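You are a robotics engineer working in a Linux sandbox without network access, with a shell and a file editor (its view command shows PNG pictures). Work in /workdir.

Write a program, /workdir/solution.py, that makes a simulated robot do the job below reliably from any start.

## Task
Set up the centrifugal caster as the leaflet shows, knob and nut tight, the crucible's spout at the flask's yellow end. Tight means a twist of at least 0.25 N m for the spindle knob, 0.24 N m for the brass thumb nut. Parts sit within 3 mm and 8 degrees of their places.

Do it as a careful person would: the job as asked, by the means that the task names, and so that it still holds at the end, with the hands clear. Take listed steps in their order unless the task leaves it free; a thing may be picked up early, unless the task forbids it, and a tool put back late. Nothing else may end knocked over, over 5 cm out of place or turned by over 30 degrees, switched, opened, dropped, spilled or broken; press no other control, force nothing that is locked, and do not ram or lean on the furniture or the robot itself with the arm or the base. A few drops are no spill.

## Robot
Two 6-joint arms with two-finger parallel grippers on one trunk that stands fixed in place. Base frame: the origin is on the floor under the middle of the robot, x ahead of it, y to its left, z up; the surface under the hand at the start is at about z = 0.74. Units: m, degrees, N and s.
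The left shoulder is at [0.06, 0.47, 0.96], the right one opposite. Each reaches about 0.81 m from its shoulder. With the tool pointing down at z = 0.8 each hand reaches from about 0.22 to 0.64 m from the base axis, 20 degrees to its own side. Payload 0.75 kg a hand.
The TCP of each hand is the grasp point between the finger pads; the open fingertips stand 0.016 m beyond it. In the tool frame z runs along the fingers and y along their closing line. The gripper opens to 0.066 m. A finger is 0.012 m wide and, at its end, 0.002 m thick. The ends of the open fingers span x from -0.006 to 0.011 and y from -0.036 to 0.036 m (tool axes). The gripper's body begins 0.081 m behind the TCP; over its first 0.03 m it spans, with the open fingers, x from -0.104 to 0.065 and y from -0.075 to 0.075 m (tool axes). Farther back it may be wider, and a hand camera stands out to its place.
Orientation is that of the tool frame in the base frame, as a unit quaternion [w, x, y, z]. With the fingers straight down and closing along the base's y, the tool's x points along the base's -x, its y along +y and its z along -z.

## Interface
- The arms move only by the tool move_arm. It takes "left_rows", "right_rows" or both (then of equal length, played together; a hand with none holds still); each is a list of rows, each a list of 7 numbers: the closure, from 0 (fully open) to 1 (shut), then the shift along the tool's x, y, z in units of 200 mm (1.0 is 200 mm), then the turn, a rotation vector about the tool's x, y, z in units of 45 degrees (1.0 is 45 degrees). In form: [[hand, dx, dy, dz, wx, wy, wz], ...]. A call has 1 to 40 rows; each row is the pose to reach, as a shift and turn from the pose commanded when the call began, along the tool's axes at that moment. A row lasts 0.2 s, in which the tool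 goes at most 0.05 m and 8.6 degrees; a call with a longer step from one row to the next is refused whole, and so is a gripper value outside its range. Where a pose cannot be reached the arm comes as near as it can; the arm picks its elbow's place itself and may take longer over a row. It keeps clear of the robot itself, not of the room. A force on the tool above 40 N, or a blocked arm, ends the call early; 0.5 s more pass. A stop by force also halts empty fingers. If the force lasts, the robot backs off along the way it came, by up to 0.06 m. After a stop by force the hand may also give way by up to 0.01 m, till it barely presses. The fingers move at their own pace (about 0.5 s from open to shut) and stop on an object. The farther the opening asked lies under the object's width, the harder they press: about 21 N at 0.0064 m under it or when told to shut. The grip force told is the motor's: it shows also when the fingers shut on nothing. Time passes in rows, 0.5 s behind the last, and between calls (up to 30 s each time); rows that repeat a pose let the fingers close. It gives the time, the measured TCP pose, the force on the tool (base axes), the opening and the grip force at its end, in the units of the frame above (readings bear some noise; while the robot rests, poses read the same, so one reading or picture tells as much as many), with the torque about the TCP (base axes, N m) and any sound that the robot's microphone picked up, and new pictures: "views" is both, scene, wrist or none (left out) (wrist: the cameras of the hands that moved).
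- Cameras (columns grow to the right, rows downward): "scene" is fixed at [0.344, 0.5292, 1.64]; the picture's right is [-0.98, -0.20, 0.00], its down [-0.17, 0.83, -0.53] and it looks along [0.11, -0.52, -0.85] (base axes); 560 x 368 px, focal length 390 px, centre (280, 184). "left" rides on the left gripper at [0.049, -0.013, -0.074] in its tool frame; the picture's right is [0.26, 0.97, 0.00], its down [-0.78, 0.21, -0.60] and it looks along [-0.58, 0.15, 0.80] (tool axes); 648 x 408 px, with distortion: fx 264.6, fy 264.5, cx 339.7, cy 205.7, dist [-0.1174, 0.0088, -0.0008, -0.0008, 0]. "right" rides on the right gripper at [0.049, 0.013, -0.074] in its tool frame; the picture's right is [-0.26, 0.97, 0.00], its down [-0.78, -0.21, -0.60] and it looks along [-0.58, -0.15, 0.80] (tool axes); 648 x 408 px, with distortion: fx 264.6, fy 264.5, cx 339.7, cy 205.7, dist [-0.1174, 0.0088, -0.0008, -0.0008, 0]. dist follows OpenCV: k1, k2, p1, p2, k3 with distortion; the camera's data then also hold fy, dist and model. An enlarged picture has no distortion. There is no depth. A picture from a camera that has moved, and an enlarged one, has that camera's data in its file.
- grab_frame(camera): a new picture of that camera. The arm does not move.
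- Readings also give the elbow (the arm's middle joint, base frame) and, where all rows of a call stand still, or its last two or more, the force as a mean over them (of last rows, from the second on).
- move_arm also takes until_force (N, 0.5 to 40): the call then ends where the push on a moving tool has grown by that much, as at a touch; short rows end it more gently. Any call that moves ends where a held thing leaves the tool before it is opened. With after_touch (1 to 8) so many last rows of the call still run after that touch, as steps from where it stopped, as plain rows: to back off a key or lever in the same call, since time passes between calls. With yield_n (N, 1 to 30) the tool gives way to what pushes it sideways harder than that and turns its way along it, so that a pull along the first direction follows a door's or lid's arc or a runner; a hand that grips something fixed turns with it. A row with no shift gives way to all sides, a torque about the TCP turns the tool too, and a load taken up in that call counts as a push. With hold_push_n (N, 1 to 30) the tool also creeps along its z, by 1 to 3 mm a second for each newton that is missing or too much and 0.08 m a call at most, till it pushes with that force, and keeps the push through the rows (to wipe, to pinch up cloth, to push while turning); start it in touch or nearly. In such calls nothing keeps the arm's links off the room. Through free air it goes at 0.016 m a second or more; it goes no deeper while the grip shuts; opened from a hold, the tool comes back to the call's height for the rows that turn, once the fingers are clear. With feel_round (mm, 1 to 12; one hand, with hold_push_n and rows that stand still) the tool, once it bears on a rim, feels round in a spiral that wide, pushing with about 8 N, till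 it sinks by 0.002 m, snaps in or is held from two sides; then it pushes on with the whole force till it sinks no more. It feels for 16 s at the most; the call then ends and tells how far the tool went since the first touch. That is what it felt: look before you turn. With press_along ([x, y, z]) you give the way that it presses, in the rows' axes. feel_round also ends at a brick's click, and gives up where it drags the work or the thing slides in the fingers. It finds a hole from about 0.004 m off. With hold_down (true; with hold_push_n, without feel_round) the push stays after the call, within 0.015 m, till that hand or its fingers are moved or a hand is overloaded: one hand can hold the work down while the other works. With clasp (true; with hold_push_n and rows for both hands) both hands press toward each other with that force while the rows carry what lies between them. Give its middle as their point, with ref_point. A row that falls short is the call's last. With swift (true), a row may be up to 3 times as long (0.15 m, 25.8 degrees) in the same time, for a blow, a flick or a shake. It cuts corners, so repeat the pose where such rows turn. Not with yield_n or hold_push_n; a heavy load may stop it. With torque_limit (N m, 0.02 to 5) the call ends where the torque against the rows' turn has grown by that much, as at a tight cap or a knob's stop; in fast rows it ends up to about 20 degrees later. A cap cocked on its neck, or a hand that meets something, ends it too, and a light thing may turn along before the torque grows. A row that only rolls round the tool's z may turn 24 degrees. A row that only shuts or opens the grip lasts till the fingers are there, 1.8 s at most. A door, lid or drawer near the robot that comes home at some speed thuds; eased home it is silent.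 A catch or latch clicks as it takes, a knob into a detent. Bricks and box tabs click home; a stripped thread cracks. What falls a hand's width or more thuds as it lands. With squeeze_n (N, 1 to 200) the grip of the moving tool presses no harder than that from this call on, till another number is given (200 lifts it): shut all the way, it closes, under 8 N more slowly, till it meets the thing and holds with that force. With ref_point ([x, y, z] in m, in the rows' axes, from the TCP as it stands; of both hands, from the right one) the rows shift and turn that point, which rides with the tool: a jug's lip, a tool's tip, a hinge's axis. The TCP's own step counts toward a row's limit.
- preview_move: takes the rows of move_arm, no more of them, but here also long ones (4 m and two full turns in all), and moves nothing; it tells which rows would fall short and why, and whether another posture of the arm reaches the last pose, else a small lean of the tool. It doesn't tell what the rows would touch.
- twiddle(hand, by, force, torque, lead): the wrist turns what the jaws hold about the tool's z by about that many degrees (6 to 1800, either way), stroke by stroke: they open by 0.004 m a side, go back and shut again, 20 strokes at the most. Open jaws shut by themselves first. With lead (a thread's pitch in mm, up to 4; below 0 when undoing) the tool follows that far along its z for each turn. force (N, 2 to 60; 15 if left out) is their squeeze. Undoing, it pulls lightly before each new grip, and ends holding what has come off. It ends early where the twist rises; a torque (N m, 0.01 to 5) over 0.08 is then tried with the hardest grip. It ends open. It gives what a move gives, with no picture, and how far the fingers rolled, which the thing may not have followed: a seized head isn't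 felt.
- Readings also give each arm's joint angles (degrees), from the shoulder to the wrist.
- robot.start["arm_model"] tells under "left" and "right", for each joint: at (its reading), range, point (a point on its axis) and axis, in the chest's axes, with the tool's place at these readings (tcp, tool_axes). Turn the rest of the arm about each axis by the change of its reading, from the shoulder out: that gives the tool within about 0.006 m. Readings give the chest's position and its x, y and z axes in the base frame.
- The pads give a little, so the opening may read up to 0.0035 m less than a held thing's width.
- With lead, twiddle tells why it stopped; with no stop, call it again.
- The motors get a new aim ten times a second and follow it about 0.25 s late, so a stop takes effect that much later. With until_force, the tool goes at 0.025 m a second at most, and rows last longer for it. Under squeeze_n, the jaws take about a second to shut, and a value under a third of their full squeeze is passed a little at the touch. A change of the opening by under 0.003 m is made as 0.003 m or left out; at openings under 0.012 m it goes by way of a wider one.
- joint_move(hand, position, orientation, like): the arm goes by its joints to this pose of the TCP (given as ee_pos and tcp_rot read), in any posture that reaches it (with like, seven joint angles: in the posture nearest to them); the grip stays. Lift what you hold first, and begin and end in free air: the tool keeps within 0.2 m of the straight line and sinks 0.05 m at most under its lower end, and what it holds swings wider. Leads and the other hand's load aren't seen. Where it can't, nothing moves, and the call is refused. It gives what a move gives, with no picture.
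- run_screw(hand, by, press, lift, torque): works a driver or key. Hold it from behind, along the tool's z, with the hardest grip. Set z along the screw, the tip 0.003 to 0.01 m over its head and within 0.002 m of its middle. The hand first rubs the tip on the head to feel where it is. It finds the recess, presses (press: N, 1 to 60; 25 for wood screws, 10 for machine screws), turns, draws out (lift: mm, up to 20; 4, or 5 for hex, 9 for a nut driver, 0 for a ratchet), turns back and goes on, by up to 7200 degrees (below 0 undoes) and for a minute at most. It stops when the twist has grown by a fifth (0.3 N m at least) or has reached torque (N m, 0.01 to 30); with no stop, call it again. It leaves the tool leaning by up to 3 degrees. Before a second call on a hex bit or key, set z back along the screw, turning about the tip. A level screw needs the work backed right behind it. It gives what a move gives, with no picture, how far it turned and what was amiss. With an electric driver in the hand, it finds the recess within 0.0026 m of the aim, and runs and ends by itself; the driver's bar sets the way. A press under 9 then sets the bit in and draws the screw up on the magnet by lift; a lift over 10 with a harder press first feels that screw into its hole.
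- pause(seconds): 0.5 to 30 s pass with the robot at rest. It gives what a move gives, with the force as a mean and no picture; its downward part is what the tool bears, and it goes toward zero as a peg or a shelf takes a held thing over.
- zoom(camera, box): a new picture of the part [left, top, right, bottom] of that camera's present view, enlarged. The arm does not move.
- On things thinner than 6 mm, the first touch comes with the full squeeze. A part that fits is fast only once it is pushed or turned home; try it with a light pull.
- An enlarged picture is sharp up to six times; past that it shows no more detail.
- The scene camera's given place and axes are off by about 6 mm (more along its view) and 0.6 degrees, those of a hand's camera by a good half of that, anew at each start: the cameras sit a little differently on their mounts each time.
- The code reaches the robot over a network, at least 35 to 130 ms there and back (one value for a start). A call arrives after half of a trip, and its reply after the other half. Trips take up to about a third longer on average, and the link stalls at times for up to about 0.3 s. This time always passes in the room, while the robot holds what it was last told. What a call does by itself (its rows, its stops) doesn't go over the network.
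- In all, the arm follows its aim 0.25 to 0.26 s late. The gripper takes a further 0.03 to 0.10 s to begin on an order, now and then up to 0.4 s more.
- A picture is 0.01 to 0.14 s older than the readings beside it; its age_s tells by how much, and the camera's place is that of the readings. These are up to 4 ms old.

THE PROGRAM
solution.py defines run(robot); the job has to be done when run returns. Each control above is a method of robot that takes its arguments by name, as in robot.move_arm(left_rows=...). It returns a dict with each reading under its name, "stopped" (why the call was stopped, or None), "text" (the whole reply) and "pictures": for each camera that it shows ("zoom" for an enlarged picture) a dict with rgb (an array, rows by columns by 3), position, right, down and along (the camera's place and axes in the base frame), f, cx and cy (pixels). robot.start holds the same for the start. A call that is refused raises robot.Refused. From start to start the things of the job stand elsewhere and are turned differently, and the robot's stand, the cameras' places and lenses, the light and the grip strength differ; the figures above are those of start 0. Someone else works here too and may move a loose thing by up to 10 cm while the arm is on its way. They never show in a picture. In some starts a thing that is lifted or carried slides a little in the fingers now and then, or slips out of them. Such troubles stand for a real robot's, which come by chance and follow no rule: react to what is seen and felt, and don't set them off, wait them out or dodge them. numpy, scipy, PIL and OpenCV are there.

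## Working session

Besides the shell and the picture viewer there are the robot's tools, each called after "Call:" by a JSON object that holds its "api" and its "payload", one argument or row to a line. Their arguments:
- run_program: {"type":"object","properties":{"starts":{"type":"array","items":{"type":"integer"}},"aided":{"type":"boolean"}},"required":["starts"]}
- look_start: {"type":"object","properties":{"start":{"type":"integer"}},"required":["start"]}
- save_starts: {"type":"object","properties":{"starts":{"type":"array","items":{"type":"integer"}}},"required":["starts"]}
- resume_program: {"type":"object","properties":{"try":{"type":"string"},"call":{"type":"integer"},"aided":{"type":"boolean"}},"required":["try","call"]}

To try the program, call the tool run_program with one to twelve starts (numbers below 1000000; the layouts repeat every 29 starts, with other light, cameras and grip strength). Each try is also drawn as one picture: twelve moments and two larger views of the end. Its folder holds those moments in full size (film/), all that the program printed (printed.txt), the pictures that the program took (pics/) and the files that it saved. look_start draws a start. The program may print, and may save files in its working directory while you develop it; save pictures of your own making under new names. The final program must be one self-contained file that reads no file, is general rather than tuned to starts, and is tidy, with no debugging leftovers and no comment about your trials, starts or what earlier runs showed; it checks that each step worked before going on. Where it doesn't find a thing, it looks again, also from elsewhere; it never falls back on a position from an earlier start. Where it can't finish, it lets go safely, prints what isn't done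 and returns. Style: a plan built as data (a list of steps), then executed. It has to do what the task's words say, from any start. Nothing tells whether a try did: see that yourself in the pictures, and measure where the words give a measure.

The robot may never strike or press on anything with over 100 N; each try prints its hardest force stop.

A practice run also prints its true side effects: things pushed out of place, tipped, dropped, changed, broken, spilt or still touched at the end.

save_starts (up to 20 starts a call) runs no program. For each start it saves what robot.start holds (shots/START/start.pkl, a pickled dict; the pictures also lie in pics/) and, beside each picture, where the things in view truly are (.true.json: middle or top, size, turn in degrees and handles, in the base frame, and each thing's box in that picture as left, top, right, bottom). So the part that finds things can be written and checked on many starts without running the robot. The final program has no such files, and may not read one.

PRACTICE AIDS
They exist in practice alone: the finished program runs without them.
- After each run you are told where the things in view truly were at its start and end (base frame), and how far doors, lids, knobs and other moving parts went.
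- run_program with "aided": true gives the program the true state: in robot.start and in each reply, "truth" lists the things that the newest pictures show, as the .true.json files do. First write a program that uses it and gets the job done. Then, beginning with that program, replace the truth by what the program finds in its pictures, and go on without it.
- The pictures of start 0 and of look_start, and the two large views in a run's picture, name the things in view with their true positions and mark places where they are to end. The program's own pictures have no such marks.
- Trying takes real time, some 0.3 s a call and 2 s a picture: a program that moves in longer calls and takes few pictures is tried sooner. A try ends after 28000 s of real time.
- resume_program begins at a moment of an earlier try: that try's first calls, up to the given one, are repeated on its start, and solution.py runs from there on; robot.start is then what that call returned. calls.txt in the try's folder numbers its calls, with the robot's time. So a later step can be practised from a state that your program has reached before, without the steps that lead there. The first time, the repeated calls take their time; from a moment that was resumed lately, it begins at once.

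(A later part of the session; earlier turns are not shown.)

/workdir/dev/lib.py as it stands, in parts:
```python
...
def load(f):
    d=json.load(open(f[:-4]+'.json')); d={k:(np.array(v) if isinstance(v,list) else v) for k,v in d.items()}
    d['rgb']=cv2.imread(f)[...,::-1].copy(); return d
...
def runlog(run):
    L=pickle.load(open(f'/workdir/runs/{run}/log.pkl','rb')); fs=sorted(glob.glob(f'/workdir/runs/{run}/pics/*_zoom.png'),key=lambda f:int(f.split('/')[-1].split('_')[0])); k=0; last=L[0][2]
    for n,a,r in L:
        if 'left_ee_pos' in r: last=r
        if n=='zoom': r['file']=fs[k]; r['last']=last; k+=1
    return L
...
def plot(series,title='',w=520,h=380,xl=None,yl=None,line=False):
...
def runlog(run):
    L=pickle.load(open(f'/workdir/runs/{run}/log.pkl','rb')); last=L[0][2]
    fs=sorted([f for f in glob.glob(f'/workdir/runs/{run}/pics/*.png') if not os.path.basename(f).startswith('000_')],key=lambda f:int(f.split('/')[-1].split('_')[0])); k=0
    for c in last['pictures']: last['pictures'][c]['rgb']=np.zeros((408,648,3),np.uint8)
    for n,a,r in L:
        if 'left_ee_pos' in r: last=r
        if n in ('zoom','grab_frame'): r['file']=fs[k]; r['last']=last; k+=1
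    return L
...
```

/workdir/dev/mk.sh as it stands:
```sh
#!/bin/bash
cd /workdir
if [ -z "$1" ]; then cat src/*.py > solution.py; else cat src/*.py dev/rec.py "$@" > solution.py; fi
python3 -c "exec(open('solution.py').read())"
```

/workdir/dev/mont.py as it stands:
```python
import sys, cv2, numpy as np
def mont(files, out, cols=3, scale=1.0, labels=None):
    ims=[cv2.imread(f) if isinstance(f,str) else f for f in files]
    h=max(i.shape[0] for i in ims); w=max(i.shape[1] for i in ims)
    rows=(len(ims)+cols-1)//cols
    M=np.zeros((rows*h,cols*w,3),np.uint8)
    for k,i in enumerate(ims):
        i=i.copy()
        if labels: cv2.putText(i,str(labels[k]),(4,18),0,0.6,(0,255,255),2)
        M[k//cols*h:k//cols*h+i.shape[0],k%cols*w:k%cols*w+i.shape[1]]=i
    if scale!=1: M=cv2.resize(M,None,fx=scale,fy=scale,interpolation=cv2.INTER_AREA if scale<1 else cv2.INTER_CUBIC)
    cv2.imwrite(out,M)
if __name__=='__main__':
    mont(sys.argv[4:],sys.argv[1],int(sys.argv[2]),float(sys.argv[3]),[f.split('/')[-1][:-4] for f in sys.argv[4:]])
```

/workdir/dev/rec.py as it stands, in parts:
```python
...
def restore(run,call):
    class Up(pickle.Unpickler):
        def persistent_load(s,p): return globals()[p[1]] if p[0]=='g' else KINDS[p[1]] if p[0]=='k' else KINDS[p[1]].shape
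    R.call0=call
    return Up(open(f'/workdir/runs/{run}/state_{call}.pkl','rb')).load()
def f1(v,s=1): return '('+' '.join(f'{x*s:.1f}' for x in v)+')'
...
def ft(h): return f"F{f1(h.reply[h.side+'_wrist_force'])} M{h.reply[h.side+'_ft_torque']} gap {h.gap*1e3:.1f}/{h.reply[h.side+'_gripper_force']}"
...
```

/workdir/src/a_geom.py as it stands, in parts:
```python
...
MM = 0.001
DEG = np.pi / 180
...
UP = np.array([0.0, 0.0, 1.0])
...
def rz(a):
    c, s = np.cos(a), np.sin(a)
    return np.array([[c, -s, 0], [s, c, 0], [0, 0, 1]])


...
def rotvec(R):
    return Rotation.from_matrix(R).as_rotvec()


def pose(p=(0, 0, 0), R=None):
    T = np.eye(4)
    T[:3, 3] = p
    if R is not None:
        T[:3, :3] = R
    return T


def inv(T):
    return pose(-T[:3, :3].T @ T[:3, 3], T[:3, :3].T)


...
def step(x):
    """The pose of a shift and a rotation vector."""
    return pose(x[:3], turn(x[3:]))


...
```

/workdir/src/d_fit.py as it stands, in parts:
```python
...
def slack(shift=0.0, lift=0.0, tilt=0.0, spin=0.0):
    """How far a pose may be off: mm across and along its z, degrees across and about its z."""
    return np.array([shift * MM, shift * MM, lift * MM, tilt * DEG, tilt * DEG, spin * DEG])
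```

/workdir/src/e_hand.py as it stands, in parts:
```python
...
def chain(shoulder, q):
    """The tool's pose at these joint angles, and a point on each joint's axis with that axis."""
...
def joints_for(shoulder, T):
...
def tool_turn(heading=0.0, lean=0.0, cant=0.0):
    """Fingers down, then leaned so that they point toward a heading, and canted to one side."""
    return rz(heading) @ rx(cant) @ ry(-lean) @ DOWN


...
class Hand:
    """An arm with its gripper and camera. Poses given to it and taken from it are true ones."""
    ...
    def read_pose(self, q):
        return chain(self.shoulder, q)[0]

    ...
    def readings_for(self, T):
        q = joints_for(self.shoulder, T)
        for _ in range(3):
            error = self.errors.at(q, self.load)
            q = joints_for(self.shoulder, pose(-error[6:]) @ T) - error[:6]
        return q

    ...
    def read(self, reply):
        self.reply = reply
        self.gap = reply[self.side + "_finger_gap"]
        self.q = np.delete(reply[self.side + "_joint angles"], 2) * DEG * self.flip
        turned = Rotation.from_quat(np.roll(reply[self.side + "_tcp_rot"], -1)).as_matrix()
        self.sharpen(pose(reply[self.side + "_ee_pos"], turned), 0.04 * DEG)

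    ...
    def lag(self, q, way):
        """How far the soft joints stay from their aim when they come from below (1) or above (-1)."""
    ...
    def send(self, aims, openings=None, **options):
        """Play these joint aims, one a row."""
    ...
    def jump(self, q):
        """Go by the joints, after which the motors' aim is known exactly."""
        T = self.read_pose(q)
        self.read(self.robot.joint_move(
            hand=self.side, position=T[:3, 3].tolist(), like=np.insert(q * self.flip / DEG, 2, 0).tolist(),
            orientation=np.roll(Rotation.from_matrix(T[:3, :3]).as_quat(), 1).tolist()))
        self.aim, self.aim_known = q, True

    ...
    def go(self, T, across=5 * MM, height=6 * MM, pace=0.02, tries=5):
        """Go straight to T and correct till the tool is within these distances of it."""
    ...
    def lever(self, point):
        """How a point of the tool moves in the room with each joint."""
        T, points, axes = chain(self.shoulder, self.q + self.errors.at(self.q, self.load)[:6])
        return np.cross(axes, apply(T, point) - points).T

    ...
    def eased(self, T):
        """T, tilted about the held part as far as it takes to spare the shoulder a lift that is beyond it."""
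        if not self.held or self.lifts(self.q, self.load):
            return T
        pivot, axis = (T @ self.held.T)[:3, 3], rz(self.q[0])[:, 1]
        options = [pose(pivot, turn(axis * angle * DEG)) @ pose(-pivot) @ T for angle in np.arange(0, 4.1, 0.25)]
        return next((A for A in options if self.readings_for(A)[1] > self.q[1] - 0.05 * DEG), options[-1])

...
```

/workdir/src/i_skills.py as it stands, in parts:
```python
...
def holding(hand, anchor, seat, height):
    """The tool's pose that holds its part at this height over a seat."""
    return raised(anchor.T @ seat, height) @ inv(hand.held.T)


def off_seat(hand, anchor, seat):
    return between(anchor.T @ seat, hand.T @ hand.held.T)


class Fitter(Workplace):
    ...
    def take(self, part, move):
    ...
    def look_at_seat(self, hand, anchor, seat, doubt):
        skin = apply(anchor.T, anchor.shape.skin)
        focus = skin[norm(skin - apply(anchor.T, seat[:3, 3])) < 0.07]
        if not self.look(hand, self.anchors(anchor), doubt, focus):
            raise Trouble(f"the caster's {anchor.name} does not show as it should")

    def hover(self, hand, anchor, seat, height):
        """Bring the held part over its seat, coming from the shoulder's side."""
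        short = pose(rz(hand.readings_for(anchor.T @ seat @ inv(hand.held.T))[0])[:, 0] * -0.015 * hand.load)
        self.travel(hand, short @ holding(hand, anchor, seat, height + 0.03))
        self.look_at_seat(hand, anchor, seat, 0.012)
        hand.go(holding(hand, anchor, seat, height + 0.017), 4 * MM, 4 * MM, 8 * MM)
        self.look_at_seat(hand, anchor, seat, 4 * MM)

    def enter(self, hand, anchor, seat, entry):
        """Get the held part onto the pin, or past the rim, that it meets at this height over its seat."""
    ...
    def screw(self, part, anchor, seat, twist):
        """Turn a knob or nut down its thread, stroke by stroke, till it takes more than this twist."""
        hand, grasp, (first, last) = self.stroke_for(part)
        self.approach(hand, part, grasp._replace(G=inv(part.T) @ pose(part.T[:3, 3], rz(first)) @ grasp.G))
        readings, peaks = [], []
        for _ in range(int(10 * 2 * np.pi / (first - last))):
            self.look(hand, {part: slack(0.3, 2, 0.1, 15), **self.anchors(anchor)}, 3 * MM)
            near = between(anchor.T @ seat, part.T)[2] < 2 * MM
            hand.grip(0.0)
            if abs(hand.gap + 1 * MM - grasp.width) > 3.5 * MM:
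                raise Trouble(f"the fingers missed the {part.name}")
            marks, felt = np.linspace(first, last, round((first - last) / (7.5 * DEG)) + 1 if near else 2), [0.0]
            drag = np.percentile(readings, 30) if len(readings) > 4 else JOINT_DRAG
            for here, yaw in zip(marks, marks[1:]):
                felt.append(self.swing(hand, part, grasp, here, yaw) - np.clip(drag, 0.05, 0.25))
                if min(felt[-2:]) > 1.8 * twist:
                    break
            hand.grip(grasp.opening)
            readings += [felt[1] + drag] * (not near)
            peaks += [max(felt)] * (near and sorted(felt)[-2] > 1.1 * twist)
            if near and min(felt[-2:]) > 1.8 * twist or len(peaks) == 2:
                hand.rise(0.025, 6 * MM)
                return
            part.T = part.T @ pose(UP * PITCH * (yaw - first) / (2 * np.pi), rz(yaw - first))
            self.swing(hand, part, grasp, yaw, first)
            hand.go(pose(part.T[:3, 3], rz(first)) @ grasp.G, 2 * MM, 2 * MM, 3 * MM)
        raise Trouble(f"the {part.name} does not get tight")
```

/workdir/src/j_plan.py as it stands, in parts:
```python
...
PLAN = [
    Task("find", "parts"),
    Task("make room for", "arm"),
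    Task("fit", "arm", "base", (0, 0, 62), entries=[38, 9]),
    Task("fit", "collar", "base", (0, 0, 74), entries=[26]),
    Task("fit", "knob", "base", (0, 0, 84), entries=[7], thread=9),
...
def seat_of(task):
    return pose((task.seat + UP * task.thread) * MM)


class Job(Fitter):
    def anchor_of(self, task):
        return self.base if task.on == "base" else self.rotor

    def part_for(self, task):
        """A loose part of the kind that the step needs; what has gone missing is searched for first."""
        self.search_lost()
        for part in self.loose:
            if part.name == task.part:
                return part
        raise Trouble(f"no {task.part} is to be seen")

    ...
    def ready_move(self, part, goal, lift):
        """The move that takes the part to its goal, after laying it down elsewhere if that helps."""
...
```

View /workdir/runs/021_start2/film.png

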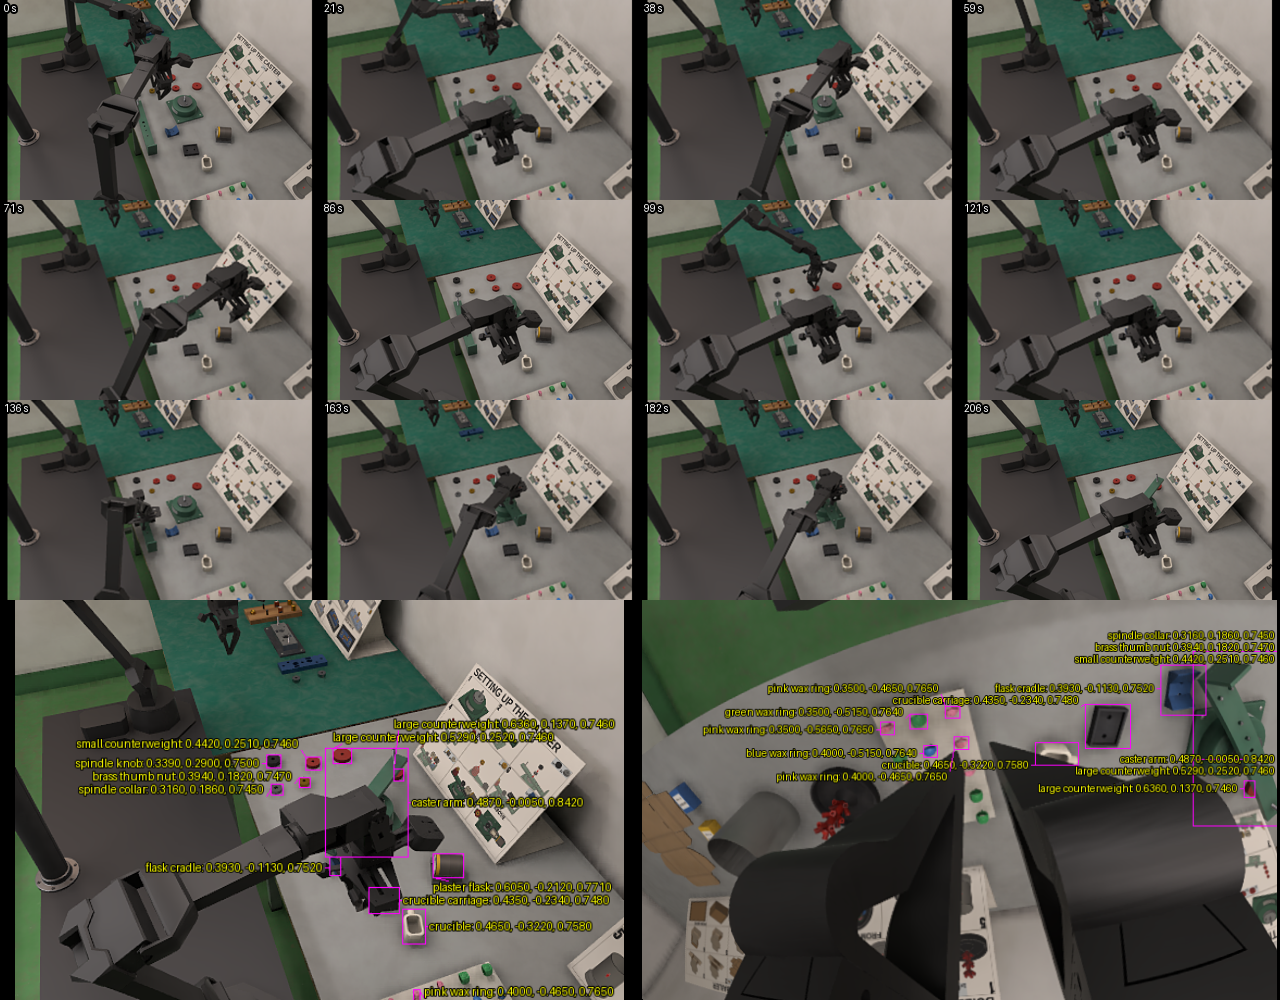

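```bash
cd /workdir && awk '/TAKE arm/{f=1} f' runs/021_start4/log.txt | cut -c1-190 | sed -n '1p;14,62p'; echo; awk '/TAKE arm/{f=1} f' runs/021_start7/log.txt | grep -E 'TAKE|trim|sink|INSPECT|RECOVER|STOP' | cut -c1-150
```

```text
TAKE arm l cost 0.8 w40 lean 16 cant -8 slant 0 at (253.0 -12.1 740.0) to (260.0 25.0 740.0)
  66 l follow 9 to (267.9 -0.4 782.8) miss (0.7 -0.4 0.7)(-0.2 -0.3 -0.1) F(-1.6 4.0 -4.5) M[-0.12, -0.05, 0.0] gap 40.1/32.1
  67 l pic39 held arm sup 0.91/439 change (0.0 -0.0 -0.1)(-0.0 0.0 -0.0) at (261.2 24.6 760.4) tilt 0.4 true [[0.256, 0.011, 0.792] y-74.0 t0 z[0.759, 0.826]]
  68 l follow 6 to (268.0 -0.4 760.7) miss (1.5 -2.7 3.1)(-0.5 -0.5 -0.1) F(-0.2 1.1 -2.1) M[-0.13, -0.11, 0.05] gap 40.1/31.6
  69 l grip 50 F(0.7 -0.9 -2.1) M[0.04, -0.02, -0.09] gap 50.2/0.0
  70 l follow 4 to (269.0 -3.2 794.0) miss (-0.2 -0.0 -1.3)(0.1 0.1 0.1) F(2.0 -4.3 -1.7) M[0.11, 0.13, -0.01] gap 50.2/0.0
  71 l pic40 arm ok=True sup 0.90/483 tool moved rel. (-1.0 -0.1 -0.9)(-0.0 0.1 0.3)
TAKE arm r cost 1.8 w40 lean 20 cant 0 slant 0 at (262.0 22.3 740.0) to (463.2 2.1 802.0)
  72 r grip 54 F(1.1 -0.3 -1.3) M[0.06, -0.17, 0.01] gap 54.0/0.0
  73 l follow 20 to (280.0 420.0 1060.0) miss (0.5 1.1 2.0)(0.1 -0.2 0.0) F(3.1 0.2 3.5) M[0.01, 0.09, -0.01] gap 50.2/0.0
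  74 r follow 25 to (268.2 -1.0 818.1) miss (-1.3 0.5 0.5)(0.0 0.1 -0.0) F(1.1 -0.3 -0.9) M[0.03, 0.0, -0.06] gap 54.0/0.0
  75 r pic41 arm ok=True sup 0.81/471 tool moved rel. (1.7 -2.9 -1.3)(0.0 -0.1 0.2)
  76 r follow 4 to (266.7 2.1 782.1) miss (-0.5 -1.5 -0.9)(-0.2 0.1 -0.2) F(-4.0 -4.8 -1.2) M[0.15, -0.12, -0.07] gap 54.0/0.0
  77 r pic42 arm ok=True sup 0.80/470 tool moved rel. (0.1 -0.3 0.0)(0.2 -0.2 0.0)
  78 r follow 2 to (267.2 2.9 762.1) miss (0.6 0.6 -1.1)(0.0 -0.1 0.0) F(-0.9 -2.1 0.2) M[0.17, -0.08, -0.05] gap 54.0/0.1
  79 r pic43 arm ok=True sup 0.85/471 tool moved rel. (0.1 0.0 0.1)(0.2 -0.3 0.1)
  80 r follow 2 to (267.7 3.4 758.1) miss (0.5 -0.7 -0.1)(-0.0 -0.1 -0.0) F(-1.5 -2.9 -1.0) M[0.04, -0.08, -0.07] gap 54.0/0.1
  81 r grip 0 F(-3.7 -5.7 0.2) M[0.24, -0.05, -0.08] gap 39.8/33.0
  82 r follow 3 to (268.0 2.8 780.2) miss (-0.2 0.4 -2.0)(0.0 0.1 -0.3) F(0.9 0.7 -5.3) M[-0.09, 0.18, 0.06] gap 39.8/33.3
  83 r pic44 held arm sup 0.86/441 change (0.6 0.1 -0.6)(0.1 -0.1 -0.2) at (262.5 27.4 760.4) tilt 0.2 true [[0.257, 0.01, 0.793] y-74.0 t0 z[0.76, 0.827]]
  84 r follow 2 to (268.6 4.2 798.1) miss (0.6 2.2 -0.2)(0.3 0.0 -0.0) F(2.6 4.4 -6.4) M[-0.17, 0.08, 0.08] gap 39.8/33.7
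  85 r follow 11 to (456.7 -27.6 887.8) miss (2.7 0.9 0.1)(0.1 -0.1 -0.0) F(1.5 0.4 -5.1) M[-0.14, 0.07, 0.02] gap 39.8/33.5
  86 r pic45 held arm sup 0.88/427 change (0.1 0.0 0.0)(-1.0 0.0 0.5) at (460.5 -2.3 869.8) tilt 1.0 true [[0.452, -0.015, 0.901] y-91.0 t0 z[0.868, 0.935]]
  86 r pic45 base ok=True sup 0.86/105 tool moved rel. (-1.5 1.4 -1.9)(0.2 0.3 -0.4)
  87 r follow 2 to (462.4 -21.8 874.8) miss (2.3 1.9 3.4)(0.3 -0.7 0.0) F(-6.5 -7.0 -6.9) M[0.18, -0.1, -0.05] gap 39.8/32.9
  88 r pic46 held arm sup 0.89/377 change (-0.1 -0.1 0.1)(0.9 -0.1 -0.5) at (466.2 4.9 860.5) tilt 1.8 true [[0.458, -0.009, 0.894] y-90.0 t2 z[0.859, 0.928]]
  88 r pic46 base ok=True sup 0.91/122 tool moved rel. (-0.1 -0.5 0.4)(-0.0 -0.0 -0.0)
  89 r follow 4 to (462.6 -21.8 863.9) miss (-0.3 -0.8 2.0)(-0.0 -0.1 0.1) F(-7.4 -6.5 -6.2) M[0.02, -0.09, 0.01] gap 39.8/33.0
  90 r pic47 held arm sup 0.89/370 change (0.0 0.0 0.0)(0.1 0.1 -0.0) at (463.4 2.1 848.1) tilt 0.3 true [[0.456, -0.011, 0.881] y-90.0 t0 z[0.847, 0.915]]
  90 r pic47 base ok=True sup 0.95/101 tool moved rel. (0.2 -0.2 0.3)(0.0 -0.0 -0.0)
  94 r trim x4 (-0.6 -1.2 0.0)->(-0.1 -0.1 0.0) h 10.3 tilt 0.7 effort 1.02
  95 r sink -5 at (-1.3 -0.6 -3.3) F(-4.4 -4.2 -6.5) M[0.06, -0.08, -0.03] gap 39.8/33.0
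  96 r sink -8 at (-1.6 -1.2 -5.9) F(1.6 1.6 -4.9) M[0.12, -0.12, -0.04] gap 39.8/32.9
  97 r pic48 held arm sup 0.89/369 change (-0.0 -0.0 -0.0)(0.2 -0.0 -0.1) at (462.2 1.6 833.9) tilt 0.7 true [[0.455, -0.011, 0.867] y-90.0 t1 z[0.832, 0.902]]
  97 r pic48 base ok=True sup 0.92/84 tool moved rel. (-0.3 -0.2 0.9)(-0.0 -0.1 0.0)
  98 r follow 5 to (462.6 -21.8 834.9) miss (-0.3 -0.7 -1.9)(-0.3 0.1 -0.1) F(-3.4 -3.0 -6.8) M[0.08, -0.09, -0.03] gap 39.8/33.1
  99 r pic49 held arm sup 0.88/353 change (0.0 -0.0 0.0)(0.1 0.0 -0.0) at (463.4 1.8 814.9) tilt 0.2 true [[0.456, -0.01, 0.847] y-90.0 t1 z[0.813, 0.881]]
  99 r pic49 base ok=True sup 0.91/125 tool moved rel. (0.1 -0.1 0.4)(-0.0 -0.0 0.0)
  105 r trim x6 (-0.4 -1.0 0.0)->(-0.9 -0.4 0.0) h 5.4 tilt 0.3 effort 1.02
  106 r sink -5 at (-0.0 0.5 3.5) F(-9.7 -10.9 0.0) M[0.13, 0.02, 0.14] gap 39.8/33.1
  107 r sink -8 at (0.1 0.4 3.2) F(-2.2 -4.7 5.2) M[-0.11, 0.33, 0.27] gap 39.8/33.3
  108 r pic50 held arm sup 0.87/342 change (-0.1 0.0 -0.3)(-0.3 -0.7 0.1) at (463.7 3.4 814.3) tilt 0.8 true [[0.456, -0.01, 0.846] y-89.0 t1 z[0.811, 0.881]]
  108 r pic50 base ok=True sup 0.90/126 tool moved rel. (-0.1 -0.2 0.0)(-0.0 0.0 0.0)
  109 r follow 1 to (462.6 -21.6 834.9) miss (-0.1 0.2 1.8)(-0.0 -0.1 0.3) F(-4.2 -5.3 -4.6) M[-0.25, 0.09, 0.18] gap 39.8/32.8
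  110 r pic51 held arm sup 0.88/345 change (-0.0 0.0 -0.0)(0.0 -0.0 -0.0) at (463.6 3.2 818.6) tilt 0.1 true [[0.456, -0.009, 0.85] y-90.0 t0 z[0.816, 0.884]]
  110 r pic51 base ok=True sup 0.94/107 tool moved rel. (0.0 -0.2 -0.2)(-0.0 0.0 -0.0)
  116 r trim x6 (-0.8 -0.3 0.0)->(-0.6 -0.6 0.0) h 5.3 tilt 0.4 effort 1.03
  117 r sink -5 at (0.1 0.4 3.2) F(-17.6 -20.3 2.0) M[0.12, 0.16, 0.24] gap 39.8/32.6
  118 r sink -8 at (0.1 0.3 2.8) F(-2.0 -6.2 6.6) M[-0.24, 0.49, 0.35] gap 39.8/33.3
  119 r pic52 held arm sup 0.87/343 change (-0.1 0.2 -0.7)(-0.4 -1.5 -0.2) at (463.8 3.0 814.4) tilt 1.6 true [[0.456, -0.01, 0.846] y-89.0 t1 z[0.808, 0.883]]

TAKE arm l cost 2.1 w40 lean 20 cant 0 slant 0 at (315.5 105.9 740.0) to (516.9 108.3 802.0)
  76 l trim x4 (-2.1 1.2 -0.0)->(0.1 -0.1 0.0) h 9.4 tilt 0.5 effort 1.02
  77 l sink -5 at (-0.3 1.4 -3.9) F(-5.8 2.2 -6.2) M[-0.07, -0.05, 0.05] gap 39.9/33.0
  78 l sink -8 at (-0.4 1.4 -6.9) F(3.8 -2.9 -4.7) M[0.09, 0.09, -0.04] gap 39.9/32.9
  87 l trim x6 (-0.7 2.0 0.0)->(0.4 0.2 0.0) h 4.7 tilt 1.1 effort 1.03
  88 l sink -5 at (0.4 0.2 -2.9) F(2.1 -0.7 -4.9) M[0.04, 0.09, -0.01] gap 39.9/32.9
  89 l sink -8 at (-1.4 -0.6 -8.4) F(-0.4 0.6 -5.4) M[0.03, 0.1, -0.03] gap 39.9/32.9
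  99 l trim x6 (-2.2 1.4 0.0)->(-0.5 0.3 0.0) h 7.7 tilt 1.7 effort 1.03
  100 l sink -5 at (0.7 -0.4 2.8) F(-6.0 4.9 -1.9) M[0.05, -0.02, 0.1] gap 39.9/33.3
  101 l sink -8 at (0.6 -0.9 1.8) F(-1.2 0.7 2.9) M[0.34, 0.21, 0.07] gap 39.9/32.6
  105 l trim x1 (-0.4 0.9 0.0)->(-0.2 0.0 0.0) h 5.2 tilt 2.7 effort 1.03
  106 l sink -5 at (0.7 -0.7 2.4) F(-11.5 7.2 -2.3) M[0.05, -0.05, 0.14] gap 39.9/32.8
  107 l sink -8 at (0.4 -0.6 1.2) F(-6.4 5.1 1.9) M[0.2, 0.03, 0.14] gap 39.9/33.9
  116 l trim x6 (-1.8 1.0 0.0)->(-0.9 0.0 0.0) h 2.1 tilt 3.7 effort 1.03
  117 l sink -5 at (-0.7 -0.3 1.0) F(-1.1 2.0 3.4) M[0.27, 0.42, 0.09] gap 39.9/32.9
  118 l sink -8 at (-0.6 -0.5 1.1) F(-15.1 11.0 1.8) M[-0.04, 0.1, 0.19] gap 39.9/33.2
  128 l trim x6 (0.7 -0.0 0.0)->(0.2 -0.3 0.0) h 5.0 tilt 4.2 effort 1.03
  129 l sink -5 at (1.0 -1.1 1.9) F(-2.7 2.0 -0.5) M[0.25, 0.11, 0.08] gap 39.9/33.4
  130 l sink -8 at (1.1 -1.1 2.1) F(-14.7 9.1 -4.6) M[-0.11, -0.09, 0.15] gap 39.9/32.7
  141 l trim x6 (-1.3 2.7 0.0)->(-0.3 1.6 0.0) h 4.6 tilt 4.7 effort 1.03
  142 l sink -5 at (0.8 0.9 2.0) F(-11.7 9.4 -0.7) M[0.04, -0.05, 0.22] gap 39.9/32.3
  143 l sink -8 at (0.6 0.3 1.6) F(-11.8 9.8 1.8) M[0.13, 0.0, 0.17] gap 39.9/33.2
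  154 l trim x6 (-0.9 -0.2 0.0)->(-0.7 -0.5 0.0) h 6.5 tilt 3.5 effort 1.02
  155 l sink -5 at (0.5 -1.1 2.2) F(-12.0 10.0 0.8) M[0.24, 0.03, 0.24] gap 39.9/32.9
  156 l sink -8 at (0.4 -1.2 0.7) F(-17.6 13.3 1.8) M[0.11, 0.06, 0.31] gap 39.9/32.5
  169 l trim x6 (1.0 2.1 0.0)->(0.9 1.2 0.0) h 4.0 tilt 4.3 effort 1.02
  170 l sink -5 at (1.4 0.6 1.0) F(-12.1 9.8 -6.2) M[0.02, -0.14, 0.18] gap 39.9/33.0
  171 l sink -8 at (0.9 0.7 -2.6) F(-15.2 10.8 -5.7) M[0.0, -0.11, 0.17] gap 39.9/33.0
== RECOVER: call 172 t=219.5
   STOPPED move_arm stopped in row 9 (left hand): the arm was blocked; the commanded pose is now the measured one
== RECOVER: call 173 t=221.9
   STOPPED move_arm stopped in row 8 (left hand): the arm was blocked; the commanded pose is now the measured one
== RECOVER: call 174 t=224.0
   STOPPED move_arm stopped in row 10 (left hand): the arm was blocked; the commanded pose is now the measured one
== RECOVER: call 175 t=226.4
TAKE arm l cost 2.4 w40 lean 24 cant -0 slant 0 at (280.3 96.6 740.0) to (516.9 108.3 802.0)
  208 l trim x5 (-1.5 0.5 0.0)->(0.2 -0.2 0.0) h 4.8 tilt 0.6 effort 1.01
  209 l sink -5 at (-1.8 0.7 -4.0) F(-1.8 1.0 -5.5) M[-0.04, 0.08, -0.01] gap 39.9/32.9
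  210 l sink -8 at (-1.5 0.6 -6.3) F(-2.9 2.2 -6.7) M[-0.03, 0.04, -0.05] gap 39.9/33.1
  219 l trim x6 (-0.6 1.5 0.0)->(-0.2 0.5 0.0) h 6.3 tilt 1.0 effort 1.02
  220 l sink -5 at (1.1 -0.2 2.7) F(0.6 0.4 -1.1) M[0.22, 0.2, 0.02] gap 39.9/33.4
  221 l sink -8 at (0.1 -0.7 0.2) F(-7.5 5.9 -1.6) M[0.03, -0.05, 0.13] gap 39.9/33.0
  230 l trim x6 (-0.8 1.3 -0.0)->(-0.5 0.7 0.0) h 7.4 tilt 2.8 effort 1.02
  231 l sink -5 at (0.7 -0.2 1.4) F(3.0 1.5 2.2) M[0.43, 0.22, 0.06] gap 39.9/33.4
  232 l sink -8 at (0.6 -0.5 0.8) F(-19.3 15.2 -3.8) M[-0.09, -0.09, 0.31] gap 39.9/33.0
  244 l trim x6 (-1.8 1.0 0.0)->(-0.3 0.5 0.0) h 1.7 tilt 4.0 effort 1.02
  245 l sink -5 at (-0.0 0.3 1.7) F(-15.0 11.9 -1.8) M[0.19, 0.19, 0.15] gap 39.9/32.7
  246 l sink -8 at (-0.0 0.1 1.3) F(-15.7 12.0 0.0) M[0.16, -0.07, 0.34] gap 39.9/33.2
  256 l trim x6 (0.6 0.1 0.0)->(0.8 -0.1 0.0) h 4.8 tilt 3.9 effort 1.01
  257 l sink -5 at (1.6 -0.8 2.2) F(-8.7 8.3 -1.7) M[0.15, 0.0, 0.18] gap 39.9/33.5
  258 l sink -8 at (1.5 -0.7 2.0) F(-6.9 7.3 -1.8) M[0.07, 0.22, 0.09] gap 39.9/32.7
  270 l trim x6 (-0.5 2.3 0.0)->(-0.1 1.5 0.0) h 3.2 tilt 4.4 effort 1.01
  271 l sink -5 at (0.3 1.2 2.3) F(-7.4 9.0 -1.3) M[0.31, 0.04, 0.11] gap 39.9/32.6
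  272 l sink -8 at (-0.4 1.2 -5.1) F(-13.1 11.2 -3.8) M[0.06, -0.22, 0.24] gap 39.9/32.7
  INSPECT arm miss (0.7 -0.3 1.0)(0.4 0.2 0.9) sup 0.93 true [[0.505, 0.089, 0.835] y-89.0 t0 z[0.802, 0.868]]
TAKE collar l cost 0.2 w32 lean 12 cant 0 slant 0 at (371.3 172.4 740.0) to (516.9 108.3 814.0)
  303 l trim x6 (-1.6 0.2 0.0)->(0.3 -0.4 0.0) h 4.8 tilt 0.8 effort 0.75
  304 l sink -5 at (-0.4 0.0 -3.8) F(-5.9 4.1 -2.8) M[-0.13, -0.16, -0.02] gap 30.3/33.3
  305 l sink -8 at (-1.1 0.5 -8.2) F(-4.1 3.7 -2.8) M[-0.12, -0.18, -0.04] gap 30.3/32.3
  INSPECT collar miss (0.4 0.5 1.0)(-0.5 -0.4 0.0) sup 0.84 true [[0.506, 0.105, 0.819] y-46.0 t0 z[0.814, 0.824]]
TAKE knob l cost 0.2 w41 lean 12 cant 0 slant 0 at (474.2 384.2 740.0) to (516.9 108.3 833.0)
  335 l trim x6 (-0.4 0.4 0.0)->(-0.3 0.4 0.0) h 6.0 tilt 0.2 effort 0.75
  336 l sink -5 at (-1.0 0.7 -1.8) F(1.0 -1.6 0.1) M[0.1, 0.12, 0.01] gap 40.5/33.4
  337 l sink -8 at (-1.2 0.7 -3.2) F(-6.4 5.0 -2.1) M[-0.11, -0.11, -0.03] gap 40.5/32.2
  346 l trim x6 (-0.2 0.5 0.0)->(0.4 -1.1 0.0) h 4.8 tilt 0.2 effort 0.75
  347 l sink -5 at (1.1 -1.6 0.6) F(-1.3 0.3 1.0) M[-0.02, -0.02, 0.04] gap 40.5/32.7
  348 l sink -8 at (2.0 -1.9 0.9) F(1.8 -0.9 1.8) M[0.1, 0.13, -0.02] gap 40.5/33.1
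  357 l trim x6 (-2.4 0.1 0.0)->(-0.5 0.2 0.0) h 2.9 tilt 0.6 effort 0.75
  358 l sink -5 at (-0.0 -0.2 1.0) F(-2.9 1.3 -0.7) M[0.12, 0.1, 0.0] gap 40.5/33.1
  359 l sink -8 at (1.2 -1.6 0.8) F(5.4 -4.8 8.0) M[0.13, 0.24, 0.0] gap 40.5/32.7
  368 l trim x6 (1.3 -0.6 0.0)->(0.3 0.2 0.0) h 8.5 tilt 0.4 effort 0.75
  369 l sink -5 at (-0.0 0.1 -3.6) F(7.2 -4.3 -1.1) M[0.1, 0.09, 0.0] gap 40.5/32.8
  370 l sink -8 at (0.0 -0.2 -5.5) F(4.5 -3.1 -0.1) M[0.0, -0.03, 0.0] gap 40.5/32.4
  INSPECT knob miss (-0.7 0.1 1.8)(0.0 -0.2 -0.3) sup 0.84 true [[0.505, 0.105, 0.843] y90.0 t0 z[0.833, 0.853]]
```

```bash
cd /workdir && cat > dev/jt.py <<'E'
from lib import *
# jt.py run side first last : joint aims and results per call
def joints(run,side):
    L=runlog(run); st=L[0][2]; 
    class Rb: start=st
    if side not in st['pictures']: 
        st['pictures']=pickle.load(open('/workdir/shots/0/start.pkl','rb'))['pictures']
    h=Hand(Rb,side); aim=h.q; out=[]
    for c,(n,a,r) in enumerate(L):
        if n=='joint_move' and a['hand']==side:
            aim=np.delete(a['like'],2)*DEG*h.flip; h.read(r)
        elif n=='move_arm' and side+'_rows' in a:
            O=h.read_pose(aim); A=[joints_for(h.shoulder,O@step(np.array(x[1:])*slack(200,200,45,45))) for x in a[side+'_rows']]
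            q0=h.q; h.read(r); out.append((c,q0,aim,np.array(A),h.q,r)); aim=A[-1] if not r['stopped'] else h.q
    return h,out
if __name__=='__main__':
    h,out=joints(sys.argv[1],sys.argv[2])
    f=lambda v:' '.join('%5.2f'%x for x in v/DEG)
    for c,q0,a0,A,q,r in out:
        if int(sys.argv[3])<=c<=int(sys.argv[4]): print(c,len(A),'push',f(A[-2 if len(A)>1 else -1]-q0),'| moved',f(q-q0),'| lag',f(q-A[-2 if len(A)>1 else -1]))
E
cd dev && python3 jt.py 021_start2 right 92 116
```

```text
92 6 push -0.14 -0.09  0.50  0.80 -1.87 -0.76 | moved -0.09  0.53  0.85  0.40 -1.17 -0.76 | lag  0.05  0.62  0.35 -0.40  0.70 -0.00
94 4 push -0.02 -0.38 -0.51 -0.02 -0.13  0.57 | moved  0.04  0.22  0.47 -0.40 -0.44  0.49 | lag  0.06  0.60  0.98 -0.38 -0.31 -0.08
95 3 push  0.09 -2.34 -1.14  0.84 -0.61  0.04 | moved -0.01 -0.00  0.02  0.28 -0.58 -0.10 | lag -0.10  2.34  1.16 -0.56  0.03 -0.14
96 3 push  0.09 -2.34 -1.15  0.57  0.54  0.09 | moved  0.01 -0.03 -0.04  0.10  0.47  0.01 | lag -0.08  2.31  1.12 -0.47 -0.07 -0.08
97 3 push  0.08 -2.34 -1.13  0.14 -0.36  0.09 | moved  0.02  0.02  0.24 -0.02 -0.55 -0.02 | lag -0.07  2.36  1.38 -0.17 -0.20 -0.11
98 3 push  0.08 -2.34 -1.26  0.11  0.60  0.10 | moved  0.11 -0.03  0.04 -0.13  0.27  0.23 | lag  0.03  2.31  1.29 -0.24 -0.34  0.13
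99 3 push  0.02 -2.34 -1.27 -0.10 -0.13 -0.02 | moved  0.03 -0.02 -0.15 -0.35  0.11 -0.01 | lag  0.00  2.32  1.13 -0.25  0.25  0.01
100 3 push  0.01 -2.34 -1.20  0.16 -0.20 -0.01 | moved -0.00 -0.01 -0.13  0.14  0.06 -0.01 | lag -0.01  2.33  1.08 -0.03  0.25  0.01
101 6 push  0.01  0.25 -1.13  0.28  0.01 -0.01 | moved -0.10  0.71 -0.18 -0.03  0.02 -0.21 | lag -0.11  0.47  0.95 -0.31  0.01 -0.20
102 5 push  0.01 -0.10 -1.13  0.28  0.01 -0.01 | moved -0.03  1.03 -0.20 -0.18  0.15 -0.00 | lag -0.04  1.13  0.93 -0.46  0.14  0.01
104 5 push  0.24  0.49 -0.69  0.23 -1.42 -0.22 | moved  0.12  1.33 -0.50 -0.19 -0.82  0.12 | lag -0.12  0.84  0.19 -0.42  0.59  0.34
106 3 push  0.19 -2.44 -1.08 -0.05 -0.53  0.05 | moved  0.11  0.02 -0.18 -0.40  0.12 -0.11 | lag -0.07  2.46  0.90 -0.35  0.64 -0.16
107 3 push  0.05 -2.42 -0.94  0.89 -0.73  0.05 | moved -0.01 -0.01 -0.01  0.08 -0.03  0.01 | lag -0.06  2.41  0.93 -0.80  0.71 -0.05
108 3 push  0.06 -2.42 -0.93  0.96 -0.81  0.05 | moved -0.02  0.01  0.00  0.09  0.02 -0.01 | lag -0.08  2.43  0.94 -0.86  0.83 -0.06
109 3 push  0.07 -2.42 -0.93  1.03 -0.94  0.06 | moved -0.00  0.00 -0.03  0.00  0.06  0.00 | lag -0.07  2.42  0.90 -1.03  1.00 -0.05
110 3 push  0.07 -2.42 -0.92  1.17 -1.12  0.06 | moved -0.10 -0.00  0.13  0.37 -0.17 -0.22 | lag -0.17  2.42  1.04 -0.80  0.95 -0.27
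111 3 push  0.12 -2.42 -0.98  1.11 -1.09  0.17 | moved -0.12 -0.01  0.10  0.41 -0.10 -0.20 | lag -0.23  2.41  1.08 -0.70  0.98 -0.37
112 7 push  0.18  0.26 -1.02  0.63 -0.71  0.27 | moved -0.10  0.55  0.05  0.21 -0.20 -0.00 | lag -0.28  0.29  1.07 -0.42  0.51 -0.27
113 6 push  0.18 -0.00 -1.02  0.63 -0.71  0.27 | moved -0.01 -0.10  0.32  0.11 -0.39 -0.06 | lag -0.19 -0.10  1.34 -0.53  0.32 -0.33
115 5 push  1.60  8.73 -17.51 -5.00 16.41  6.74 | moved  1.15  8.81 -17.71 -5.10 14.60  6.66 | lag -0.45  0.08 -0.20 -0.10 -1.81 -0.09
116 5 push  0.49  0.28  0.20  0.01  1.99 -0.43 | moved  0.01  0.14 -0.21 -0.09  0.26 -0.36 | lag -0.48 -0.15 -0.41 -0.10 -1.73  0.06
```

```bash
cd /workdir && grep -l feel_round dev/*.py; sed -i 's/peaks += \[max(felt)\] \* (near and sorted(felt)\[-2\] > 1.1 \* twist)/peaks += [max(felt)] * bool(near and sorted(felt)[-2] > 1.1 * twist)/' src/i_skills.py
cat > dev/e12.py <<'E'
def main(R):
    P=Job(R); h=P.hands[0]
    for g in P.hands: g.jump(joints_for(g.shoulder,g.home))
    T=pose((0.5,0.08,0.95),tool_turn(-60*DEG,20*DEG)); q=joints_for(h.shoulder,T); h.jump(q)
    out={}
    def rec(k): out.setdefault(k,[]).append(np.r_[R.time,h.q-q])
    for i in range(25): h.send([q]); rec('still1')
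    for i in range(12): h.send([q]*8); rec('still8')
    for i in range(8): h.read(R.pause(seconds=1)); rec('pause')
    e=np.eye(6)
    for i in range(30): h.send([q+e[5]*(-1)**i*0.5*DEG]); rec('roll1')
    A=np.array([0.3,2.2,0.9,0.5,0.5,0.5])*DEG
    for i in range(30): h.send([q+A*s for s in (1,1,-.9,-.9,.7,.7,-.55,-.55,.4,.4,-.25,-.25,0)]); rec('dither')
    for i in range(30): h.send([q+A*s for s in (1.5,1.5,1,.5,0.2,0)]); rec('oneway')
    pickle.dump((q,out),open('out.pkl','wb'))
E
dev/mk.sh dev/e12.py
```

```text
(no output)
```

Call:
{"api": "run_program", "payload": {
  "starts": [7],
  "aided": true
}}

```text
start 7: the program ran to its end; ended at 244 s after 138 calls; force stops 0; side effects: none; picture: runs/022_start7/film.png
truly, at the start (base frame, m): caster arm middle [0.305, 0.093, 0.773], turned -89.0 degrees; spindle collar middle [0.363, 0.173, 0.745], turned -86.0 degrees; large counterweight middle [0.561, 0.409, 0.746], turned 46.0 degrees; large counterweight middle [0.589, 0.289, 0.746], turned 45.0 degrees; small counterweight middle [0.394, 0.264, 0.746], turned -91.0 degrees; crucible carriage middle [0.332, -0.126, 0.748], turned 156.0 degrees; crucible middle [0.315, -0.283, 0.758], turned 144.0 degrees; flask cradle middle [0.392, -0.035, 0.752], turned -87.0 degrees; plaster flask middle [0.613, -0.131, 0.771], turned -61.0 degrees; spindle knob middle [0.472, 0.38, 0.75], turned 97.0 degrees; brass thumb nut middle [0.314, 0.369, 0.747], turned -114.0 degrees; flask rest middle [0.613, -0.13, 0.746], turned -61.0 degrees; pink wax ring middle [0.35, -0.365, 0.765], turned 0.0 degrees; pink wax ring middle [0.4, -0.365, 0.765], turned 0.0 degrees; green wax ring middle [0.35, -0.415, 0.764], turned 0.0 degrees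; blue wax ring middle [0.4, -0.415, 0.764], turned 0.0 degrees
truly, at the end (base frame, m): caster arm middle [0.305, 0.093, 0.773], turned -89.0 degrees; spindle collar middle [0.363, 0.173, 0.745], turned -86.0 degrees; large counterweight middle [0.561, 0.409, 0.746], turned 46.0 degrees; large counterweight middle [0.589, 0.289, 0.746], turned 45.0 degrees; small counterweight middle [0.394, 0.264, 0.746], turned -91.0 degrees; crucible carriage middle [0.332, -0.126, 0.748], turned 156.0 degrees; crucible middle [0.315, -0.283, 0.758], turned 144.0 degrees; flask cradle middle [0.392, -0.035, 0.752], turned -87.0 degrees; plaster flask middle [0.613, -0.131, 0.771], turned -61.0 degrees; spindle knob middle [0.472, 0.38, 0.75], turned 97.0 degrees; brass thumb nut middle [0.314, 0.369, 0.747], turned -114.0 degrees; green wax ring middle [0.35, -0.415, 0.764], turned 0.0 degrees; pink wax ring middle [0.35, -0.465, 0.765], turned 0.0 degrees; flask rest middle [0.613, -0.13, 0.746], turned -61.0 degrees; pink wax ring middle [0.35, -0.365, 0.765], turned 0.0 degrees; blue wax ring middle [0.4, -0.415, 0.764], turned 0.0 degrees
```

```bash
cd /workdir/dev && cat > t25.py <<'E'
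from lib import *
q,out=pickle.load(open('../runs/022_start7/out.pkl','rb')); sh=np.array([0.06,0.47,0.96]); T0=chain(sh,q)[0]
A=np.vstack(list(out.values())); print({k:round(v[0][0]) for k,v in out.items()})
D=np.array([np.r_[rz(q[0]).T@(chain(sh,q+a[1:])[0][:3,3]-T0[:3,3])*1e3,rotvec(chain(sh,q+a[1:])[0][:3,:3]@T0[:3,:3].T)/DEG] for a in A])
ims=[plot([(A[:,0],D[:,k]) for k in range(2)]+[(A[:,0],D[:,2]-D[:,2].mean())],'radial b, lateral r, z g',1400,330,line=True),plot([(A[:,0],D[:,k]) for k in range(3,6)],'rot',1400,250,line=True),plot([(A[:,0],A[:,k+1]/DEG) for k in range(6)],'joints b r g o m c',1400,330,line=True)]
cv2.imwrite('a.png',np.vstack(ims))
E
python3 t25.py
```

```text
{'still1': 6, 'still8': 26, 'pause': 51, 'roll1': 62, 'dither': 88, 'oneway': 193}
```

View /workdir/dev/a.png

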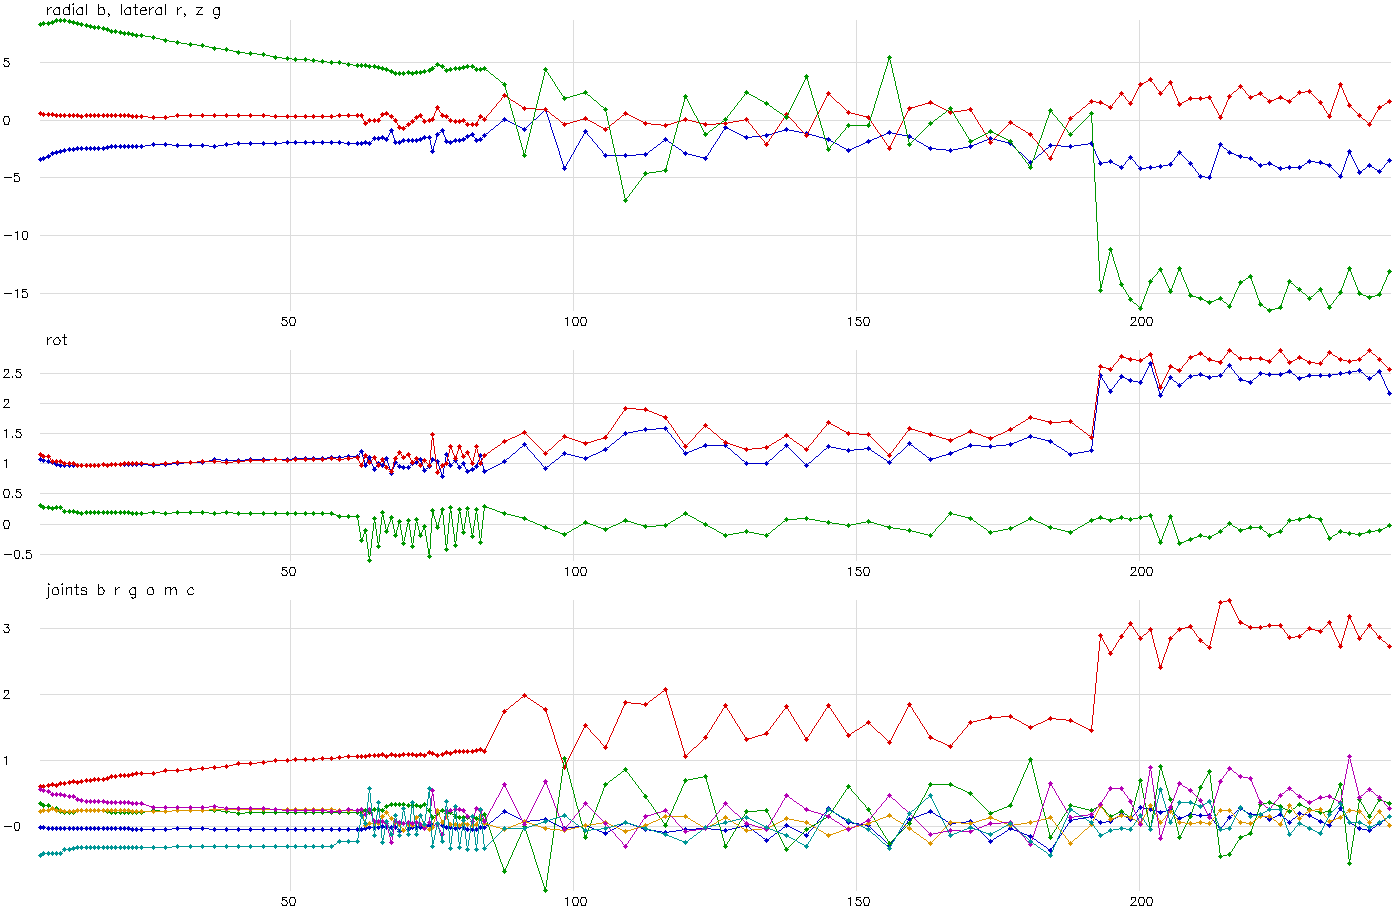

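```bash
cd /workdir; grep '==' runs/021_start7/log.txt | head -20; grep '==' runs/021_start4/log.txt | head -3; ls -la --time-style=full-iso runs/021_start*/film.png runs/022*/film.png
cat > dev/e13.py <<'E'
def rubbing(h,T,point,depth,pat,rad):
    q=h.readings_for(h.eased(T)); L=h.lever(point)
    n=38; t=np.arange(1,n+1)
    if pat=='star': xy=np.sin(t*np.pi/4)[:,None]*np.c_[np.cos(t*np.pi/n),np.sin(t*np.pi/n)]*np.clip(t/6,0,1)[:,None]
    if pat=='slow': xy=np.sin(t*np.pi/7.6)[:,None]*np.c_[np.cos(t*np.pi/n),np.sin(t*np.pi/n)]
    if pat=='spiral': xy=(np.minimum(0.15+t/n,(n-t)/4))[:,None]*np.c_[np.cos(t*np.pi/3.3),np.sin(t*np.pi/3.3)]
    xy=np.c_[xy,0*t]@rz(np.random.rand()*6.3).T*rad
    dq=np.zeros((n,6)); dq[:,[2,3,4]]=np.linalg.solve(L[:,[2,3,4]],xy.T).T
    e=np.eye(6)[1]; q=q+e*depth/-L[2,1]
    base=q-h.lag(q,e); w=np.clip(t/6,0,1)[:,None]
    h.send(list(h.aim*(1-w)+base*w+dq)+[base])
def main(R):
    run,call={'a':('021_start4',0),'k':('021_start7',0)}[WHAT(R)]
    marks=[l.split() for l in open(f'/workdir/runs/{run}/log.txt') if l.startswith('== DONE')]
    call=[int(m[-2]) for m in marks if abs(float(m[-1][2:])-R.time)<0.3][-1]
    P=restore(run,call); task=PLAN[P.k]
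    anchor,part,entries=P.anchor_of(task),P.part_for(task),np.array(task.entries)*MM
    move=P.ready_move(part,anchor.T@seat_of(task),entries[0]+0.03); seat=inv(anchor.T)@move.goal; h=move.hand
    P.take(part,move); P.hover(h,anchor,seat,entries[0])
    if len(entries)>1: P.enter(h,anchor,seat,entries[0])
    entry=entries[-1]; res={}
    for rep in range(5):
        for cfg in [('star',3.5,5),('star',6,5),('spiral',3.5,5),('spiral',6,5),('slow',4.5,5),('star',6,8)]:
            h.go(holding(h,anchor,seat,entry+6*MM),2*MM,3*MM,4*MM,tries=2); P.look_at_seat(h,anchor,seat,2*MM)
            if off_seat(h,anchor,seat)[2]<entry+1*MM: print('not lifted'); continue
            for k in range(1,5):
                rubbing(h,holding(h,anchor,seat,entry+MM),part.T[:3,3],cfg[2]*MM,cfg[0],cfg[1]*MM)
                m=off_seat(h,anchor,seat); print('RUB',cfg,k,f1(m[:3]-UP*entry,1e3),f1(m[3:],1/DEG),ft(h))
                if m[2]<entry-1.5*MM: break
            else: k=9
            res.setdefault(cfg,[]).append(k)
    print(res,file=R.out)
def WHAT(R): return 'a' if R.time<200 else 'k'
E
dev/mk.sh dev/e13.py
```

```text
== DONE find parts: call 52 t=74.7
== DONE make room for arm: call 52 t=74.7
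== RECOVER: call 172 t=219.5
== RECOVER: call 173 t=221.9
== RECOVER: call 174 t=224.0
== RECOVER: call 175 t=226.4
== DONE fit arm: call 278 t=356.2
== DONE fit collar: call 311 t=395.1
== DONE fit knob: call 376 t=471.4
== DONE find parts: call 53 t=84.5
== DONE make room for arm: call 53 t=84.5
== RECOVER: call 131 t=198.0
-rw-r--r-- 1 agent agent 1546585 1970-01-01 00:00:00.000000000 +0000 runs/021_start2/film.png
-rw-r--r-- 1 agent agent 1471857 1970-01-01 00:00:00.000000000 +0000 runs/021_start4/film.png
-rw-r--r-- 1 agent agent 1591958 1970-01-01 00:00:00.000000000 +0000 runs/021_start5/film.png
-rw-r--r-- 1 agent agent 1389549 1970-01-01 00:00:00.000000000 +0000 runs/021_start7/film.png
-rw-r--r-- 1 agent agent 1226515 1970-01-01 00:00:00.000000000 +0000 runs/022_start7/film.png
```

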